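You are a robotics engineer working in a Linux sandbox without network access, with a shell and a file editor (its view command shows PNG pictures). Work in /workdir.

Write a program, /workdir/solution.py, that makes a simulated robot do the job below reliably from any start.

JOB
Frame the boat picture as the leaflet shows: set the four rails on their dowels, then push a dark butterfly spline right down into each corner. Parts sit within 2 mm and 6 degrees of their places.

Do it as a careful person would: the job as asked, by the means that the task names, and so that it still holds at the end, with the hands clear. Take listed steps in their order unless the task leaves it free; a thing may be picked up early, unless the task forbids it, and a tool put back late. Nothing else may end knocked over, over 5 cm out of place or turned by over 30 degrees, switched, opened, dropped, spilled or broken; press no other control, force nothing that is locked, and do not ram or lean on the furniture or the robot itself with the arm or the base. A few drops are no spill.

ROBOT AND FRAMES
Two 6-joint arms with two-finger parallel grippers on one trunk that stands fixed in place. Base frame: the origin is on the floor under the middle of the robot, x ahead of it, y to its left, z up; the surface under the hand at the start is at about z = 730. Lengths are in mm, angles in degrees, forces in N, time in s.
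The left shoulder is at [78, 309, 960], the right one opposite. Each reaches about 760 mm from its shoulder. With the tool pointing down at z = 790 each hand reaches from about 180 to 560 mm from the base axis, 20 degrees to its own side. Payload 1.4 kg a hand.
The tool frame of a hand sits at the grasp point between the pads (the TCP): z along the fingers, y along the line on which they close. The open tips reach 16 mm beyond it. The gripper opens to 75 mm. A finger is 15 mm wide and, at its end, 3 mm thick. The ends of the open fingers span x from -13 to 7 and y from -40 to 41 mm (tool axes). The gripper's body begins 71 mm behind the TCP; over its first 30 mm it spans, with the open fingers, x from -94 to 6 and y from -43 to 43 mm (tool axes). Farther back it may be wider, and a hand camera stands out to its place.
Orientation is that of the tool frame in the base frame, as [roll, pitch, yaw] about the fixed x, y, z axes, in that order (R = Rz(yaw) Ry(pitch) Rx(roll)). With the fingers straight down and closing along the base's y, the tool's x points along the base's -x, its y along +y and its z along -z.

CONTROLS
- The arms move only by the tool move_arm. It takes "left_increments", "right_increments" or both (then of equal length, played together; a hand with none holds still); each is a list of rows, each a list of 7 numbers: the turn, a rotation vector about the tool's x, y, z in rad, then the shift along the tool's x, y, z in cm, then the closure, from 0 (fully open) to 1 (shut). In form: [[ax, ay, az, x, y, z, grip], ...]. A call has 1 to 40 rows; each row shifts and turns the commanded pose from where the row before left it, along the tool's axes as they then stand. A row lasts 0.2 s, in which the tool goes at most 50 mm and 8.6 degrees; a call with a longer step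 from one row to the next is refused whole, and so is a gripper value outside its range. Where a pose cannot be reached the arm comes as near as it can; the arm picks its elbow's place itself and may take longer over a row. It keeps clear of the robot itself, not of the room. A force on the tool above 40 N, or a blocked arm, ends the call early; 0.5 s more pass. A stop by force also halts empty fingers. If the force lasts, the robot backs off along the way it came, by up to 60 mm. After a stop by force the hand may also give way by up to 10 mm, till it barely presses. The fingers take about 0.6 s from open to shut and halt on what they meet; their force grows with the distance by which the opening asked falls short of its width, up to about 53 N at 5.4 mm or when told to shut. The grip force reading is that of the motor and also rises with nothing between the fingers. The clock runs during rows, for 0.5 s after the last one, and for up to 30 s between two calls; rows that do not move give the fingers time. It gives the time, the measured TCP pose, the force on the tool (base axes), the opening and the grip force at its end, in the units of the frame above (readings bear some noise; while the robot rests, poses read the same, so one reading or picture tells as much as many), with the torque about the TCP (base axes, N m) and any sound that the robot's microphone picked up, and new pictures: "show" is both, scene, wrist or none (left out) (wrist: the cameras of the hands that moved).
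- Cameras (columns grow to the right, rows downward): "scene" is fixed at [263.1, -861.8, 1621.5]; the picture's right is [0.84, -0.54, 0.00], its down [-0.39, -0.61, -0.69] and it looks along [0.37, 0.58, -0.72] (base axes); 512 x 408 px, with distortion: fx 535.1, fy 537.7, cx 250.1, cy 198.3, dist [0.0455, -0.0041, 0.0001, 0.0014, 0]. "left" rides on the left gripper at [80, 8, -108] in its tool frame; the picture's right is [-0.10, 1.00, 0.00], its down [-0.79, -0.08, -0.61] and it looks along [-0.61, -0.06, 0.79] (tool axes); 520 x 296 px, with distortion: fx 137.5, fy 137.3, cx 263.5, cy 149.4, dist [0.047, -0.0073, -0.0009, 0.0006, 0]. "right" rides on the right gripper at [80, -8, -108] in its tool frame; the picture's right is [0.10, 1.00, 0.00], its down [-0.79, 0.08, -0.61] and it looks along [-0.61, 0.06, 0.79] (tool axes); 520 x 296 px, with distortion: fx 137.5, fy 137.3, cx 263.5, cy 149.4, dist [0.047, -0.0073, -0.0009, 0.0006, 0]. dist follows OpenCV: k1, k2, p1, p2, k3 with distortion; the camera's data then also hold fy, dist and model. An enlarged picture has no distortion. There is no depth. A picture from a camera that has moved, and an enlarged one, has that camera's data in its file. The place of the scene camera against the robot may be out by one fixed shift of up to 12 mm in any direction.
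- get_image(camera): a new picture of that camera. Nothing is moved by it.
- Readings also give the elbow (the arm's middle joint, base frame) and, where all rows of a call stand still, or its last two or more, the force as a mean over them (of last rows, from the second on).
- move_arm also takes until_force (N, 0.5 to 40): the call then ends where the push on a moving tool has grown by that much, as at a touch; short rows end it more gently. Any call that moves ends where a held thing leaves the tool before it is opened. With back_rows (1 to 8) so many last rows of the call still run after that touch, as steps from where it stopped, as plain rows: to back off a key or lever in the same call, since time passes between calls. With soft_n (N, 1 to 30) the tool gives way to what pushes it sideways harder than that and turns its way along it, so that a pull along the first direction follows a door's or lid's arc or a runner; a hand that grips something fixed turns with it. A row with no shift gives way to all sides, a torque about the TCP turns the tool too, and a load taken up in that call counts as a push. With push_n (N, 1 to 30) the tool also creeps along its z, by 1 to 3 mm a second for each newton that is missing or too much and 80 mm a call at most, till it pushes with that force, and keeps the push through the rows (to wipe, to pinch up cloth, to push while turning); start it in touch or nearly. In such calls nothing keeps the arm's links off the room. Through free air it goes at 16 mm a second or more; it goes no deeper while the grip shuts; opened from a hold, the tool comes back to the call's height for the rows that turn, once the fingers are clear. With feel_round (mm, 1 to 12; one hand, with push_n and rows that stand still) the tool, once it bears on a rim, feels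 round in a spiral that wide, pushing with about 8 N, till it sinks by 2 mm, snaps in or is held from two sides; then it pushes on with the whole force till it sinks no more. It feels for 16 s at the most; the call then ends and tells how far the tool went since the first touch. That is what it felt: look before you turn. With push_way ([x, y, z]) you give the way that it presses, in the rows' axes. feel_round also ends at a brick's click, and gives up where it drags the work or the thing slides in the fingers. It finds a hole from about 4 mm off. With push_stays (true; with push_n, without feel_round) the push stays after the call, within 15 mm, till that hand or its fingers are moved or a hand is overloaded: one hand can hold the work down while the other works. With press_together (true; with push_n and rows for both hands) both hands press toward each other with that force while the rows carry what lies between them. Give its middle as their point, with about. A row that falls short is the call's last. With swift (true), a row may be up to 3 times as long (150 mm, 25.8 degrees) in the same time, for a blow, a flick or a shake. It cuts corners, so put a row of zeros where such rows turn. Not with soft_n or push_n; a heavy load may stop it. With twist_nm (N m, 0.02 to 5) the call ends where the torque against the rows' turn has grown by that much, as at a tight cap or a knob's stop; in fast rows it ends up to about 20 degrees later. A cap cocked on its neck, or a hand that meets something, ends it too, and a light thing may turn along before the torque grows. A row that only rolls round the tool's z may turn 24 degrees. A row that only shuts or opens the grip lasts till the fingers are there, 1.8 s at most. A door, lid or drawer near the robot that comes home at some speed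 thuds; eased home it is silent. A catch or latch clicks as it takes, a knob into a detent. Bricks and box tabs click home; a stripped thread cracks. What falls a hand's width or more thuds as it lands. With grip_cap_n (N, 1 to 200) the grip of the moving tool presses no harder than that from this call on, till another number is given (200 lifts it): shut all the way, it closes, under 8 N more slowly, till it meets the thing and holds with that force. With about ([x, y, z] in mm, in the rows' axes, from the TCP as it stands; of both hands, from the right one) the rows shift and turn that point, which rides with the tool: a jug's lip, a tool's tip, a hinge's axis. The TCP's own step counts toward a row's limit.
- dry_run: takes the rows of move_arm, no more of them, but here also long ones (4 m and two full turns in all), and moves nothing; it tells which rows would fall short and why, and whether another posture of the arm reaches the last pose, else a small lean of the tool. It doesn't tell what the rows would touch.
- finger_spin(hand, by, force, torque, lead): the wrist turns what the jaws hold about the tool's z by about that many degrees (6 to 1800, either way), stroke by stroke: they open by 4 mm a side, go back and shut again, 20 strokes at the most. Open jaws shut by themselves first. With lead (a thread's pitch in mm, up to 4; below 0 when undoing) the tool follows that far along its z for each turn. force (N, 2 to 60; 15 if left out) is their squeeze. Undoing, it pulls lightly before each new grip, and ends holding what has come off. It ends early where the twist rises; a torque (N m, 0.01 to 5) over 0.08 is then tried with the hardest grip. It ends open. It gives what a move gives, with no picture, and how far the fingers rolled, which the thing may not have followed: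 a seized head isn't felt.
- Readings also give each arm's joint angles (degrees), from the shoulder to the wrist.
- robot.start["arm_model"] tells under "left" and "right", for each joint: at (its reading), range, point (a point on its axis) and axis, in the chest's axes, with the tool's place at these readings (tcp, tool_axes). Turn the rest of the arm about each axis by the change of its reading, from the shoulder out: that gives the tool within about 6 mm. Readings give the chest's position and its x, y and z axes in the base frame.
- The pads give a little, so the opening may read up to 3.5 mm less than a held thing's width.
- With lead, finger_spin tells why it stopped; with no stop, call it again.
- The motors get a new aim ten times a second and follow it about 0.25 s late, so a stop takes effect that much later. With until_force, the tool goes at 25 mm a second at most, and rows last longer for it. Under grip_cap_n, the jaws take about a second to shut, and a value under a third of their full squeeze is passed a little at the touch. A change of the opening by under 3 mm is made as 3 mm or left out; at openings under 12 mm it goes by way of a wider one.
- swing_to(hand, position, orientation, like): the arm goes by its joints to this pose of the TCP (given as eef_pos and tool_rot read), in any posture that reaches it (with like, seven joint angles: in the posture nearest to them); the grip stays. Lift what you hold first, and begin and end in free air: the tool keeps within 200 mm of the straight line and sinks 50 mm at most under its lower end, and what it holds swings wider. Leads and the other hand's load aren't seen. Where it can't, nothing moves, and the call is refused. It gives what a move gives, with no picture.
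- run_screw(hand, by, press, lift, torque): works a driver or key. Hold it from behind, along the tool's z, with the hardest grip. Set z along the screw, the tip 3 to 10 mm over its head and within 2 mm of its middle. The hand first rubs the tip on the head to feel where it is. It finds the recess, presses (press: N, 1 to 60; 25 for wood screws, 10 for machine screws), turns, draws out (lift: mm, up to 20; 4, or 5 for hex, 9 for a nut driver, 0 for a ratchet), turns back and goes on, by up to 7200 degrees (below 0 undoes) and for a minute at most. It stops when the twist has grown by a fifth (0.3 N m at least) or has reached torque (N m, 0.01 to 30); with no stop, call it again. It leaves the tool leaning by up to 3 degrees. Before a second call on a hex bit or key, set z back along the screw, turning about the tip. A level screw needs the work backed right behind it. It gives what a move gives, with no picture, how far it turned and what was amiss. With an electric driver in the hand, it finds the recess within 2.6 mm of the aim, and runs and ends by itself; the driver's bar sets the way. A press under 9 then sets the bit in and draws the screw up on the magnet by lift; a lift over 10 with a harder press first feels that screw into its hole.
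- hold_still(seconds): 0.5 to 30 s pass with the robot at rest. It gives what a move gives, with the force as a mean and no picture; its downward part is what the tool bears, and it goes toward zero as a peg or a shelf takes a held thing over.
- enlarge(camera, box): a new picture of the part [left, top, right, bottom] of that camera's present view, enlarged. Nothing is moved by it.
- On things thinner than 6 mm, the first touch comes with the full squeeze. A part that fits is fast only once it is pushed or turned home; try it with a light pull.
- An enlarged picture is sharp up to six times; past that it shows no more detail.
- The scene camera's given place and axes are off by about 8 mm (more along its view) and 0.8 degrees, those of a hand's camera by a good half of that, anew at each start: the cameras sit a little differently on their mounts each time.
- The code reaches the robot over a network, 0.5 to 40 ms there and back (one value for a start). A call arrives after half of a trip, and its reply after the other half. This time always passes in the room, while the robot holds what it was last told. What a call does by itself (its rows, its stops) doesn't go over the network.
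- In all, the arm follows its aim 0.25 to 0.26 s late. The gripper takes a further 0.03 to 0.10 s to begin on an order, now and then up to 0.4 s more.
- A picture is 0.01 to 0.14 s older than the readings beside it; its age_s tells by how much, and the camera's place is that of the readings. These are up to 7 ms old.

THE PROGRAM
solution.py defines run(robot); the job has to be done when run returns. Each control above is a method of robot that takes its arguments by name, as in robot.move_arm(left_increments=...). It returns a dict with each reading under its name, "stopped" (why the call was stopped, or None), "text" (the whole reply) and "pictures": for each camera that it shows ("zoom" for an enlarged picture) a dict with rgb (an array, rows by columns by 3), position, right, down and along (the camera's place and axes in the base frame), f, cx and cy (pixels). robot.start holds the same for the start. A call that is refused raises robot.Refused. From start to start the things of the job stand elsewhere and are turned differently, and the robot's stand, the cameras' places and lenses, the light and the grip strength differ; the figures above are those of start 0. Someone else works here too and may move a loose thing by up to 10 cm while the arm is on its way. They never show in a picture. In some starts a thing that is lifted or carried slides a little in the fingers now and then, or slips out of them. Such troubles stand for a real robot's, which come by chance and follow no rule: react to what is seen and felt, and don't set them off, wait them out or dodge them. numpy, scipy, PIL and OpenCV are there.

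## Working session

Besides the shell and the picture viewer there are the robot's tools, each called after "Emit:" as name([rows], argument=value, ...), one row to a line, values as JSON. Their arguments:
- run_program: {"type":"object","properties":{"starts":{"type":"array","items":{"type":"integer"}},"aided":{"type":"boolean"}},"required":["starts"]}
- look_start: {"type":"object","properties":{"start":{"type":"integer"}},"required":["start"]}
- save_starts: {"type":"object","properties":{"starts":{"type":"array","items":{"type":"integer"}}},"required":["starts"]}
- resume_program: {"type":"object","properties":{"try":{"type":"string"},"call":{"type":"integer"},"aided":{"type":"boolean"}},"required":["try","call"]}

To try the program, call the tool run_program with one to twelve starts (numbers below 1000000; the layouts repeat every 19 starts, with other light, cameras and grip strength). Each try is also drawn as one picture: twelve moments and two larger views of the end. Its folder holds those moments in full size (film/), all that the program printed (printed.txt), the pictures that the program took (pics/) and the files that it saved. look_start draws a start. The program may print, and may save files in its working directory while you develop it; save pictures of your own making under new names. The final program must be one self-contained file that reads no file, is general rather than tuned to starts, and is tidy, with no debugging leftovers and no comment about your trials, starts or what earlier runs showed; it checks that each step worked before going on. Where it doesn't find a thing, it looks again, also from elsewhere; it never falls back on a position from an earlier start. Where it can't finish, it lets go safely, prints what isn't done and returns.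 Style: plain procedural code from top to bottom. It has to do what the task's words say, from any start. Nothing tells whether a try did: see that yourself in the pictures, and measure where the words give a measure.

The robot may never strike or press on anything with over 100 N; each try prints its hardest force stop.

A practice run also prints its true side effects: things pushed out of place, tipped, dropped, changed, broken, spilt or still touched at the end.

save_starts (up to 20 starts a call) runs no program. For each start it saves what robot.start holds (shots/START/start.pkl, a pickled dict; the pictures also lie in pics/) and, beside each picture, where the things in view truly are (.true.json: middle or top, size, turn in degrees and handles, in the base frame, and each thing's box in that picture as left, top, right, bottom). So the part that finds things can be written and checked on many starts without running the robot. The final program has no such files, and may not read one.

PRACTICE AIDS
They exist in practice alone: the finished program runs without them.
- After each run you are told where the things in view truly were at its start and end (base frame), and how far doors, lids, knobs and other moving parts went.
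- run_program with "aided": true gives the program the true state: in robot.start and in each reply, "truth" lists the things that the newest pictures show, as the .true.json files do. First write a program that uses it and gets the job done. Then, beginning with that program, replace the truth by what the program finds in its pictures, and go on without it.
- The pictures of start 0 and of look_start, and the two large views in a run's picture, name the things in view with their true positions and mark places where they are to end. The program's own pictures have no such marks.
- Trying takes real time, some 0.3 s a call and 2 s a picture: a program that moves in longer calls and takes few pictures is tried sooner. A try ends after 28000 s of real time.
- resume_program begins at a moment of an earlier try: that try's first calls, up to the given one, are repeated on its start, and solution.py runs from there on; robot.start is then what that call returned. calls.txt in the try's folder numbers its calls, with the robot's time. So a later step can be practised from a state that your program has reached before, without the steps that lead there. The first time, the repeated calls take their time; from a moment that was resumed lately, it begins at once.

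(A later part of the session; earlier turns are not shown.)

```bash
cd /workdir && sed -n 520,1010p solution.py
```

```text
                miss = ((found - pixels(view, seen)) * normal).sum(1)
                gradient = np.c_[normal, -(normal * seen[:, :2]).sum(1) / seen[:, 2]] * view.f / seen[:, 2:]
                gradient = gradient @ in_camera[:3, :3]
                J = np.c_[gradient, np.cross(samples[:, :3], gradient)]
                scatter = max(0.5, search * 0.5 * 0.7 ** step)
                trust = weight / (1 + (miss / scatter) ** 2) ** 2 / max(1, scatter) ** 2
                normal_matrix += J.T @ (J * trust[:, None])
                pull += J.T @ (miss * trust)
                hits += ((abs(miss) < 1) & (weight > 0)).sum()
                total += len(miss)
            T = T @ from_vector(np.linalg.solve(normal_matrix, pull))
    return SimpleNamespace(T=T, score=hits / max(total, 20), hits=hits, certainty=normal_matrix)


def top_down(view, image, z, corner, shape, cell):
    """An image of the view laid onto the level z: rows go along y, columns along x."""
    lens = np.array([[view.f, 0, view.centre[0]], [0, view.f, view.centre[1]], [0, 0, 1]])
    plane = np.array([[cell, 0, corner[0]], [0, cell, corner[1]], [0, 0, z], [0, 0, 1]])
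    in_camera = inv(view.T)[:3] @ plane
    laid = cv2.warpPerspective(image, lens @ in_camera, shape[::-1],
                               flags=cv2.INTER_LINEAR | cv2.WARP_INVERSE_MAP)
    rows, columns = np.ogrid[:shape[0], :shape[1]]
    laid[in_camera[2, 0] * columns + in_camera[2, 1] * rows + in_camera[2, 2] < 20] = 0
    return laid


# ---------------------------------------------------------------- shapes

# The picture's frame lies in the middle of its base's top, with x along the long sides.
BASE, BASE_THICKNESS, BASE_HEIGHT = (110, 91), 11, 13
MAT, MAT_FOOT, MAT_TOP = (82, 63.2), 1.0, 2.2
KEY_PITCH, KEY_TOP, KEY_BLOCK = 19.24, 12.85, (66.5, 47.5)
DOWEL_RADIUS, DOWEL_TOP = 2.95, 14.5
DOWELS = np.array([(sx * x, sy * y) for x, y in ((52, 77), (96, 33)) for sx in (1, -1) for sy in (1, -1)], float)
BOARD_HALF, BOARD_HEIGHT = 123, 9

MAT_EDGES = ring(rectangle(*MAT), MAT_TOP, 3, YELLOW)
BASE_EDGES = np.vstack([ring(rectangle(*BASE), z, 4) for z in (0, -BASE_THICKNESS)])
KEY_EDGES = np.vstack([ring(rectangle(6.52, 6.94, (i * KEY_PITCH, j * KEY_PITCH)), KEY_TOP, 4, trim=2)
                       for i in range(-3, 4) for j in range(-2, 3)])


def dowel_edges(centre, eye):
    facing = math.atan2(eye[1] - centre[1], eye[0] - centre[0])
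    a, b = (centre + DOWEL_RADIUS * np.array([math.cos(t), math.sin(t)])
            for t in (facing + math.pi / 2, facing - math.pi / 2))
    fan, top = np.linspace(-0.8, 0.8, 5), DOWEL_TOP - 1.9
    return np.vstack([line((*a, 0), (*a, top), 2, DARK), line((*b, top), (*b, 0), 2, DARK),
                      arc(centre, DOWEL_RADIUS, 0, facing + fan, DARK)])


def mat_edges(eye):
    """The outline of the yellow mat, which runs along its foot where its side shows."""
    samples = MAT_EDGES.copy()
    samples[np.cross(samples[:, 3:6], eye - samples[:, :3])[:, 2] < 0, 2] = MAT_FOOT
    return samples


def picture_edges(view, eye, coarse):
    """The edges of the picture and of the tops of the rails that sit on it."""
    details = [] if coarse else [BASE_EDGES, KEY_EDGES, *(dowel_edges(centre, eye) for centre in DOWELS)]
    samples, tops = np.vstack([mat_edges(eye), *details]), []
    for kind, index in W.seated:
        if kind in RAILS:
            slot, top = SLOTS[kind][index], all_edges(kind)
            top = top[(top[:, 2] == 7) & ((abs(top[:, 1]) < 13.9) | (np.arange(len(top)) % 2 == 0))]
            tops.append(np.c_[apply(slot, top[:, :3]), top[:, 3:6] @ slot[:3, :3].T, top[:, 6]])
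            outward = apply(inv(slot), samples[:, :3])[:, 1]
            samples[outward > -14.5, 6] = ANY
            samples = samples[outward < 13]
    solids = [(pose(), (rectangle(*BASE), -BASE_THICKNESS, 0)), (pose(), (rectangle(64, 45), 0, KEY_TOP - 0.5))]
    solids += blocking((kind, SLOTS[kind][index]) for kind, index in W.seated)
    return in_sight(np.vstack([samples, *tops]), eye, solids)


def finger_edges(view, eye, coarse):
    samples = []
    for sign in (1, -1):
        corners = finger(FINGER_OUTLINE, sign, view.width)
        for a, b, count in zip(corners, corners[1:], (20, 6, 6, 14, 20)):
            length = np.linalg.norm(a - b)
            samples.append(line(*((a, b) if sign < 0 else (b, a)), 0.8 * length / count, DARK, 0.1 * length))
    return np.vstack(samples)


def rail_outline(length):
    """A rail from above: mitred ends with a dovetail notch each, the long outer side at +y."""
    end = np.array([(-28.44, -14), (-20.08, -5.62), (-30.05, 0.12), (-20.18, 10), (-14.45, 0.02), (-0.5, 14)])
    end += (length / 2, 0)
    return np.vstack([end, end[::-1] * (-1, 1)])


def bow_tie(length, end, waist):
    return np.array([(length, -end), (length, end), (0, waist), (-length, end), (-length, -end), (0, -waist)], float)


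RAILS, KINDS = ("long", "short"), ("long", "short", "spline")
NAMES = {"long": "long rail", "short": "short rail", "spline": "spline"}
HALF_SIZE = {"long": np.array([109.5, 14, 7]), "short": np.array([90.5, 14, 7]), "spline": np.array([11, 6.5, 12])}
HOLE_AT = {"long": 52, "short": 33}
SPLINE_BODY, SPLINE_FACE = bow_tie(11, 6.5, 3.5), bow_tie(9.8, 4.94, 2.27)
SPLINE_CORNERS = np.vstack([prism_corners(SPLINE_BODY, -10, 10), prism_corners(SPLINE_FACE, -12, 12)])
PRISMS = {"long": [(rail_outline(220), -7, 7)], "short": [(rail_outline(182), -7, 7)],
          "spline": [(SPLINE_BODY * 0.995, -10, 10), (SPLINE_FACE, -12, 12)]}

# Where the parts belong, in the picture's frame.
SLOTS = {"long": [pose(rz(a), rz(a) @ (0, 77, 7)) for a in (0, 180)],
         "short": [pose(rz(a), rz(a) @ (0, 96, 7)) for a in (90, 270)],
         "spline": [pose(rz(-45 * sx * sy), (93 * sx, 74 * sy, 12)) for sx in (1, -1) for sy in (1, -1)]}


@functools.cache
def all_edges(kind):
    if kind == "spline":
        rings = [ring(polygon, sign * z, 0.9, trim=0.7)
                 for polygon, z in ((SPLINE_BODY, 10), (SPLINE_FACE, 12)) for sign in (1, -1)]
        return np.vstack(rings + [line((*corner, -10), (*corner, 10), 0.9, trim=0.5) for corner in SPLINE_BODY])
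    outline = PRISMS[kind][0][0]
    holes = np.vstack([arc((sign * HOLE_AT[kind], 0), 3.4, 7, np.arange(20) * math.pi / 10, DARK) for sign in (1, -1)])
    return np.vstack([ring(outline, 7, 2), ring(outline, -7, 3), holes, holes * (-1, 1, -1, -1, 1, -1, 1)]
                     + [line((*corner, -7), (*corner, 7), 3) for corner in outline])


def blocking(parts):
    return [(T, prism) for kind, T in parts for prism in PRISMS[kind]]


def edges_of(kind):
    return lambda view, eye, coarse: in_sight(all_edges(kind), eye, blocking([(kind, pose())]))


EDGES = {kind: edges_of(kind) for kind in PRISMS}


def corners_of(kind, T):
    return apply(T, SPLINE_CORNERS) if kind == "spline" else box_corners(kind, T)


def box_corners(kind, T, margin=0):
    x, y, z = HALF_SIZE[kind] + margin
    return apply(T, prism_corners(rectangle(x, y), -z, z))


# ---------------------------------------------------------------- looking and calibrating

TABLE = 730.0            # the arms are calibrated against the table's top, which is given this height
STAND_FRONT = 175        # the hands stay ahead of the robot's own stand
FAR_LIMIT = 610          # and, when only looking, short of what stands at the back of the table
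TRAVEL_HEIGHT = TABLE + 80
MAP_CORNER, MAP_CELL, MAP_SHAPE = np.array([120.0, -760]), 2.0, (760, 390)


def other(hand):
    return HANDS[hand == HANDS[0]]


def nearer_hand(point):
    return "left" if point[1] > 0 else "right"


def rest_pose(hand):
    return pose(pointing_down(180 + 25 * SIDE[hand]), (300, 470 * SIDE[hand], TABLE + 200))


def level_way(hand, first, last):
    """Poses between two others, clear of the stand, through which a rail swings round without dipping an end."""
    swing = (motor_angles(hand, last) - motor_angles(hand, first)) @ (1, 0, 0, 0, 0, -1)
    swing += (bearing(last[:, 1]) - bearing(first[:, 1]) - swing + 180) % 360 - 180
    lean = to_vector(pose(first[:3, :3].T @ rz(-swing) @ last[:3, :3]))
    count = int(max(abs(swing), apart(first, last)[1]) / 25) + 1
    way = [pose(rz(s * swing) @ (first @ from_vector(s * lean))[:3, :3], ((1 - s) * first + s * last)[:3, 3])
           for s in np.arange(1, count) / count]
    return [shifted(T, (max(-clearance(T, W.held.width, [STAND]), 0), 0, 0)) for T in way]


def glide(hand, goal, speed):
    """Go to a pose by way of a height that clears everything on the table."""
    start, goals = aimed_pose(hand), []
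    if np.linalg.norm((goal - start)[:2, 3]) > 12 or apart(start, goal)[1] > 8:
        first, last = (raised(T, max(TRAVEL_HEIGHT - T[2, 3], 0)) for T in (start, goal))
        goals = [first, *(level_way(hand, first, last) if W.held and W.held.kind in RAILS else []), last]
    return move(hand, *goals, goal, speed=speed, rest=2)


def stow(hand):
    if apart(aimed_pose(hand), rest_pose(hand))[0] > 30:
        glide(hand, rest_pose(hand), 40)


def travel(hand, goal):
    stow(other(hand))
    return glide(hand, goal, 25 if W.held else 35)


def viewpoints(hand, point, distance, slant=0, heading=None):
    """Reachable tool poses that show a point above the fingertips, first those whose line of sight has
    the slant and, if one is given, the heading, which counts from straight away from the arm."""
    outward = bearing(point - arm_base(hand))
    found = []
    for turn, pitch, roll in itertools.product(range(-90, 91, 30), range(-30, 41, 10), range(-30, 31, 10)):
        R = pointing_down(outward + 180 + turn, pitch, roll)
        ray = R @ unit((-0.33, 0, 1))
        T = pose(R, point - distance * ray - R @ W.mount[hand][:3, 3])
        if (T[2, 3] > TABLE + 70 and STAND_FRONT + 80 < T[0, 3] < FAR_LIMIT
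                and T[1, 3] * SIDE[hand] > -170 and slack(hand, T) > 2 and clearance(T, FULL_OPENING, [STAND]) > 0):
            astray = 0 if heading is None else abs(bearing(rz(-outward - heading) @ ray))
            found.append((abs(tilt(ray) - slant) + 0.4 * astray
                          + 0.08 * abs(turn) + 0.25 * abs(roll) + 0.1 * abs(pitch), T))
    return [T for _, T in sorted(found, key=lambda entry: entry[0])]


def look_at(hand, point, distance, choice=0, slant=0, heading=None):
    """Bring the camera over a point, from farther off if need be. A later choice gives another angle."""
    for further in (0, 40, 90, 160, 250):
        options = viewpoints(hand, point, distance + further, slant, heading)
        if options:
            goal = options[11 * choice % min(len(options), 50)]
            return travel(hand, goal) or travel(hand, goal)
    return False


def square(point, radius):
    return np.array(point, float) + prism_corners(rectangle(radius, radius), 0, 0)


def tints(view):
    """How much redder than green, and greener than blue, each pixel is; shadows change neither."""
    rgb = cv2.GaussianBlur(view.rgb.astype(np.float32), (0, 0), 0.8) + 4
    return np.log(rgb[..., :2] / rgb[..., 1:]), rgb[..., 0]


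def colours(view, leeway=0):
    """Masks of the colours that matter, judged against the table's wood. Yellow is graded, as glare pales it.
    With leeway, brown also takes in a spline's sides where they mirror a green board."""
    tint, red = tints(view)
    warm, rich = np.moveaxis(tint - W.wood[view.hand], 2, 0)
    rust, free = warm - 0.6 * rich, view.covered == 0
    return SimpleNamespace(yellow=(free & (warm < 0.2) & (red > 70)) * np.clip((rich - 0.15) / 0.4, 0, 1),
                           green=free & (warm < -0.13) & (rust < -0.06) & (rich > -0.32) & (red < 200),
                           brown=free & (rust > 0.075 - leeway) & (warm > 0.02 - 1.5 * leeway),
                           wood=free & (red > 70) & (rich > -0.11) & (rich < 0.5)
                           & (((warm > -0.08) & (rust < 0.075)) | (red > 240)))


def on_map(view, mask, z):
    return top_down(view, mask.astype(np.float32), z, MAP_CORNER, MAP_SHAPE, MAP_CELL)


def share_on(layer, points):
    """The share of the points at which a layer of the map is set."""
    columns, rows = ((points[:, :2] - MAP_CORNER) / MAP_CELL).astype(int).T
    return (abs(layer[rows.clip(0, MAP_SHAPE[0] - 1), columns.clip(0, MAP_SHAPE[1] - 1)]) > 0.5).mean()


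def best_match(layer, stencil, radius, yaws, z):
    """The best match of a turned stencil to a layer of the map, and its pose."""
    around = np.dstack(np.meshgrid(*[np.arange(-radius, radius + 1, MAP_CELL)] * 2))
    best = (-1, None)
    for yaw in yaws:
        kernel = stencil(abs(around @ rz(yaw)[:2, :2])).astype(np.float32)
        _, match, _, at = cv2.minMaxLoc(cv2.filter2D(layer, -1, kernel, borderType=cv2.BORDER_CONSTANT))
        if match > best[0]:
            best = (match, pose(rz(yaw), (*(MAP_CORNER + np.array(at) * MAP_CELL), z)))
    return best


def spot_picture(view):
    """The picture's rough pose, from the ring of yellow mat round the keys."""
    def stencil(local):
        return (2.0 * (local < np.add(MAT, 1)).all(2) - (local < np.add(BASE, -8)).all(2)
                - 1.5 * (local < np.add(KEY_BLOCK, -4)).all(2))

    z = TABLE + BASE_HEIGHT
    match, T = best_match(on_map(view, colours(view).yellow, z + MAT_TOP), stencil, 130, range(0, 180, 4), z)
    if match < 250:
        return None
    return T @ pose(rz(180)) if W.picture is not None and T[:3, 0] @ W.picture[:3, 0] < 0 else T


def fit_picture(views, T, reach, lean=0.3):
    """The picture's fit from a pose, behind the part in the hand; None if it is poor."""
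    held = [(W.held.kind, views[0].tool @ W.held.in_hand)] if W.held else []
    result = fit(views, picture_edges, T, reach, (30, 30, 30, lean, lean, 15), blocking(held))
    return result if result.score > 0.7 and result.hits > 70 else None


def first_good(results, enough=0.85):
    """The first fit that is good enough, or else the best one."""
    best = None
    for result in filter(None, results):
        if best is None or result.score > best.score:
            best = result
        if best.score > enough:
            break
    return best


def locate_picture(view, lean, anywhere):
    """The picture's fit in a view: near its last place or else, if asked for, wherever its mat shows."""
    offsets = np.vstack([(0, 0, 0), *(sign * np.diag((10, 10, 6)) for sign in (1, -1) if not anywhere)])
    best = W.picture is not None and first_good(
        (fit_picture([view], shifted(W.picture, offset), 10, lean) for offset in offsets), 0.8)
    if anywhere and not (best and best.score > 0.85):
        guess = spot_picture(view)
        best = first_good([best, guess is not None and fit_picture([view], guess, 12, lean)])
    return best if best and best.score > 0.76 and best.hits > 190 else None


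def follow_picture(view, anywhere=True):
    """Update the picture's pose from a view. False if it doesn't show there."""
    result = locate_picture(view, 0.3, anywhere)
    if result is not None:
        W.picture = pose(rz(bearing(result.T[:, 0])), result.T[:3, 3])
    return result is not None


def see_picture(hand):
    """Measure the picture from where the hand is. False if it has been moved."""
    corners = apply(W.picture, prism_corners(rectangle(*np.add(BASE, 8)), 0, KEY_TOP))
    return follow_picture(snap(hand, corners), anywhere=False)


def calibrate_camera(hand):
    """Find how the camera sits on the hand from where it sees the fingers."""
    for attempt in range(3):
        travel(hand, pose(pointing_down(180, -25),
                          (300 + 20 * attempt, (330 - 70 * attempt) * SIDE[hand], TABLE + 110)))
        views = []
        for width in (20, 48, FULL_OPENING):
            set_opening(hand, width)
            for depth in (-45, 0):
                corners = [(x, sign * (width / 2 + 12), z) for x, z in ((9, 22), (0, depth - 10)) for sign in (1, -1)]
                views.append(snap(hand, apply(tool_pose(hand), corners)))
        tint, red = (np.concatenate(layers) for layers in zip(*map(tints, views)))
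        W.wood[hand] = np.median(tint[(red > 110) & (red < 245) & (tint.sum(2) > 0.2)], 0)
        for view in views:
            view.T, view.covered = W.mount[hand], 0 * view.covered
        result = fit(views, finger_edges, pose(), 12, (6, 6, 6, 0.6, 0.6, 0.6))
        if result.score > 0.6:
            W.mount[hand] = inv(result.T) @ W.mount[hand]
            return True
    return False


def solve_errors():
    """Fit both arms' errors to the sightings of the picture, which stood still at each of its places.
    Gives how badly the sightings agree."""
    places = sorted({sighting.place for sighting in W.sightings})
    last = [[s.T for s in W.sightings if s.place == place][-1] for place in places]
    x = np.r_[np.zeros(22), np.ravel([(*T[:2, 3], bearing(T[:, 0])) for T in last])]
    prior = np.r_[np.tile(1 / np.array([0.6, 0.8, 0.8, 2.5, 2.5, 3, 6, 6, 3, 0.5, 0.5]) ** 2, 2),
                  np.full(3 * len(places), 1e-9)]

    def miss(own, s):
        camera = corrected(s.view.hand, s.view.read, s.view.joints, own[:11]) @ W.mount[s.view.hand]
        picture = pose(rz(own[13]), (own[11], own[12], TABLE + BASE_HEIGHT))
        return to_vector(inv(s.T) @ s.view.T @ inv(camera) @ picture)

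    for tolerance in (1e6, 1e4, 300, 40, 40):
        normal_matrix, pull, misfit = np.diag(prior), -prior * x, prior @ x ** 2
        for s in W.sightings:
            own = np.r_[11 * HANDS.index(s.view.hand) + np.arange(11), 22 + 3 * places.index(s.place) + np.arange(3)]
            e = miss(x[own], s)
            J = np.array([miss(x[own] + 1e-3 * step, s) - e for step in np.eye(14)]).T / 1e-3
            play_in_joints = J[:, :6] * (0.2, 0.1, 0.1, 0.1, 0.15, 0.15)
            weight = np.linalg.inv(np.linalg.inv(s.certainty) + play_in_joints @ play_in_joints.T
                                   + np.diag([0.4] * 3 + [0.0015] * 3) ** 2)
            misfit += e @ weight @ e
            weight /= 1 + e @ weight @ e / tolerance
            normal_matrix[np.ix_(own, own)] += J.T @ weight @ J
            pull[own] -= J.T @ weight @ e
        x = x + np.linalg.solve(normal_matrix, pull)
    set_errors("left", x[:11])
    set_errors("right", x[11:22])
    W.picture = pose(rz(x[-1]), (x[-3], x[-2], TABLE + BASE_HEIGHT))
    return misfit


def sight_picture(view):
    """Find the picture in a view and improve the calibration by it. A sighting that disagrees
    with the earlier ones means that the picture has been moved."""
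    result = locate_picture(view, 8, True)
    if result is None:
        return False
    W.sightings.append(SimpleNamespace(view=view, T=result.T, certainty=result.certainty, place=W.place))
    misfit = solve_errors()
    if misfit > W.misfit + 45:
        W.sightings[-1].place = W.place = W.place + 1
        misfit = solve_errors()
    W.misfit = misfit
    return True


def find_picture(hand, take=follow_picture):
    """Look for the picture where it was, then all over the middle of the table, then again from other angles."""
    points = [] if W.picture is None else [(W.picture[:3, 3], 260, 150), (W.picture[:3, 3], 360, 260)]
    points += [(np.array([x, y * SIDE[hand], TABLE]), 380, 260)
               for x, y in ((580, 40), (430, 0), (700, 0), (560, 220), (560, -120))]
    return any(look_at(hand, point, distance, choice) and take(snap(hand, square(point, radius)))
               for choice in (0, 2) for point, distance, radius in points)


def calibrate_arm(hand, count):
    """Look at the picture with the wrist in postures as different as it can take."""
    options = [T for distance in (230, 280, 350) for T in viewpoints(hand, W.picture[:3, 3], distance)[:70]]
    if not options:
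        return
    postures = np.array([joints_for(hand, T) for T in options]) * (1, 1, 1, 1, 1, 0.7)
    chosen = [0]
    while len(chosen) < count:
        chosen.append(np.linalg.norm(postures[:, None] - postures[chosen], axis=2).min(1).argmax())
    for index in sorted(chosen, key=lambda index: postures[index, 5]):
        travel(hand, options[index])
        if not sight_picture(snap(hand, square(W.picture[:3, 3], 150))):
            sight_picture(snap(hand, square(W.picture[:3, 3], 260)))


# ---------------------------------------------------------------- finding the parts

WOOD, GREEN = -1, 1      # what the map of surfaces holds
# Distance, choice, slant and heading of a look; only a slanting one shows the holes of a rail that lies on its side.
WAYS_TO_LOOK = [(340, 0), (340, 1), (250, 0, 45, 0), (250, 0, 45, 60), (250, 0, 45, -60),
                (340, 2), (340, 3), (280, 1, 45)]
COMPASS = np.array([(math.cos(a), math.sin(a)) for a in np.arange(32) * math.pi / 16])
UPRIGHT = np.array([rz(yaw) for yaw in range(0, 180, 2)])
ANY_WAY_UP = np.array([rz(yaw) @ ry(pitch) @ rx(roll) for pitch in range(-90, 1, 6) for roll in range(-90, 90, 6)
                       for yaw in np.arange(0, 360, 6 / max(math.cos(math.radians(pitch)), 0.05))])


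def holes_in(view, z, point, radius, contrast):
    """Dark round spots with wood all round them, as points on the level z."""
    corner, shape = np.array(point[:2]) - radius, (2 * radius, 2 * radius)
    grey = np.log(view.rgb.astype(np.float32).mean(2) + 10) * (view.covered == 0)
    grey = cv2.GaussianBlur(top_down(view, grey, z, corner, shape, 1), (0, 0), 1.2)
    wood = top_down(view, colours(view).wood.astype(np.float32), z, corner, shape, 1)
    ways = np.round(7.5 * COMPASS[::4]).astype(int)
    depth = np.min([np.roll(grey, way, (0, 1)) for way in ways], 0) - grey
    depth *= (np.mean([np.roll(wood, way, (0, 1)) for way in ways], 0) > 0.7) & (grey > 1)
    spots = []
    for row, column in np.argwhere((depth > contrast) & (depth == cv2.dilate(depth, np.ones((11, 11))))):
        patch = grey[max(row - 5, 0):row + 6, max(column - 5, 0):column + 6]
        if patch.shape == (11, 11):
            weight = np.maximum(grey[row, column] + 0.6 * depth[row, column] - patch, 0)
            centre = np.array([weight.sum(0), weight.sum(1)]) @ np.arange(-5, 6) / weight.sum()
            spots.append(np.r_[corner + (column, row) + centre, z])
    return spots


def rail_at(view, kind, middle, yaw, any_roll):
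    """The best fit of a rail whose holes lie on either side of a point.
    Rolled poses are tried if level ones fit poorly."""
    best = None
    for rolls in ((0,), (-14, 14), (-90, -65, -35, 35, 65, 90) * any_roll):
        turns = [rz(yaw + turn) @ rx(roll) for turn in (0, 180) for roll in rolls]
        best = first_good([best] + [fit([view], EDGES[kind], pose(R, middle - 7 * R[:, 2]), 4.5)
                                    for R in turns if R[:, 2] @ unit(view.T[:3, 3] - middle) > 0.25], 1)
        if best and (best.score > 0.85 or best.score < 0.45 and not any_roll):
            break
    return best


def rails_in(view, point, radius, on_picture):
    """The rails whose two holes show in a view, the best first. Those that an earlier search
    missed are also looked for by faint holes and on their sides."""
    missed = set(lacking()) & set(RAILS) if on_picture or W.surveys > 1 else set()
    spots = holes_in(view, TABLE + 20, point, radius, 0.09 if missed else 0.22)
    found, eye = [], view.T[:3, 3]
    dowels = apply(W.picture, np.c_[DOWELS, np.full(8, 10)])
    for (a, b), kind in itertools.product(itertools.combinations(spots, 2), RAILS):
        at_dowels = all(np.linalg.norm(dowels - hole, axis=1).min() < 15 for hole in (a, b))
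        middle = eye + ((a + b) / 2 - eye) * 2 * HOLE_AT[kind] / np.linalg.norm(a - b)
        if (at_dowels and not on_picture or not TABLE - 5 < middle[2] < TABLE + 57
                or beyond_base(nearer_hand(middle), middle) > 700):
            continue
        best = rail_at(view, kind, middle, bearing(a - b), kind in missed)
        if best is None or best.hits < 150 or not rests(kind, best.T):
            continue
        holes = project(view, apply(best.T, [(sign * HOLE_AT[kind], 0, 7) for sign in (1, -1)]))
        off = np.linalg.norm(holes[:, None] - project(view, np.array([a, b])), axis=2).min(1).max()
        on_side = tilt(best.T[:3, 2]) > 45
        if best.score > 0.73 + 0.12 * at_dowels - 0.07 * on_side and off < 2.5 * view.f / np.linalg.norm(middle - eye):
            # Top and bottom look alike, but a rail that fell on its side has rolled rather than swapped ends.
            T = best.T @ pose(ry(180 * (on_side and best.T[:3, 0] @ W.fallen_along < 0)))
            # A long rail's half also fits a short rail, so in doubt the short one wins.
            found.append(SimpleNamespace(kind=kind, T=T, score=best.score - 0.08 * (kind == "long"), attempts=0))
    return sorted(found, key=lambda part: -part.score)


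def rests(kind, T):
    """Whether a part could be lying at a pose, on the table or on something flat."""
    return (TABLE - 9 < box_corners(kind, T)[:, 2].min() < TABLE + 36 and (kind == "spline" or tilt(T[:3, 0]) > 55)
```

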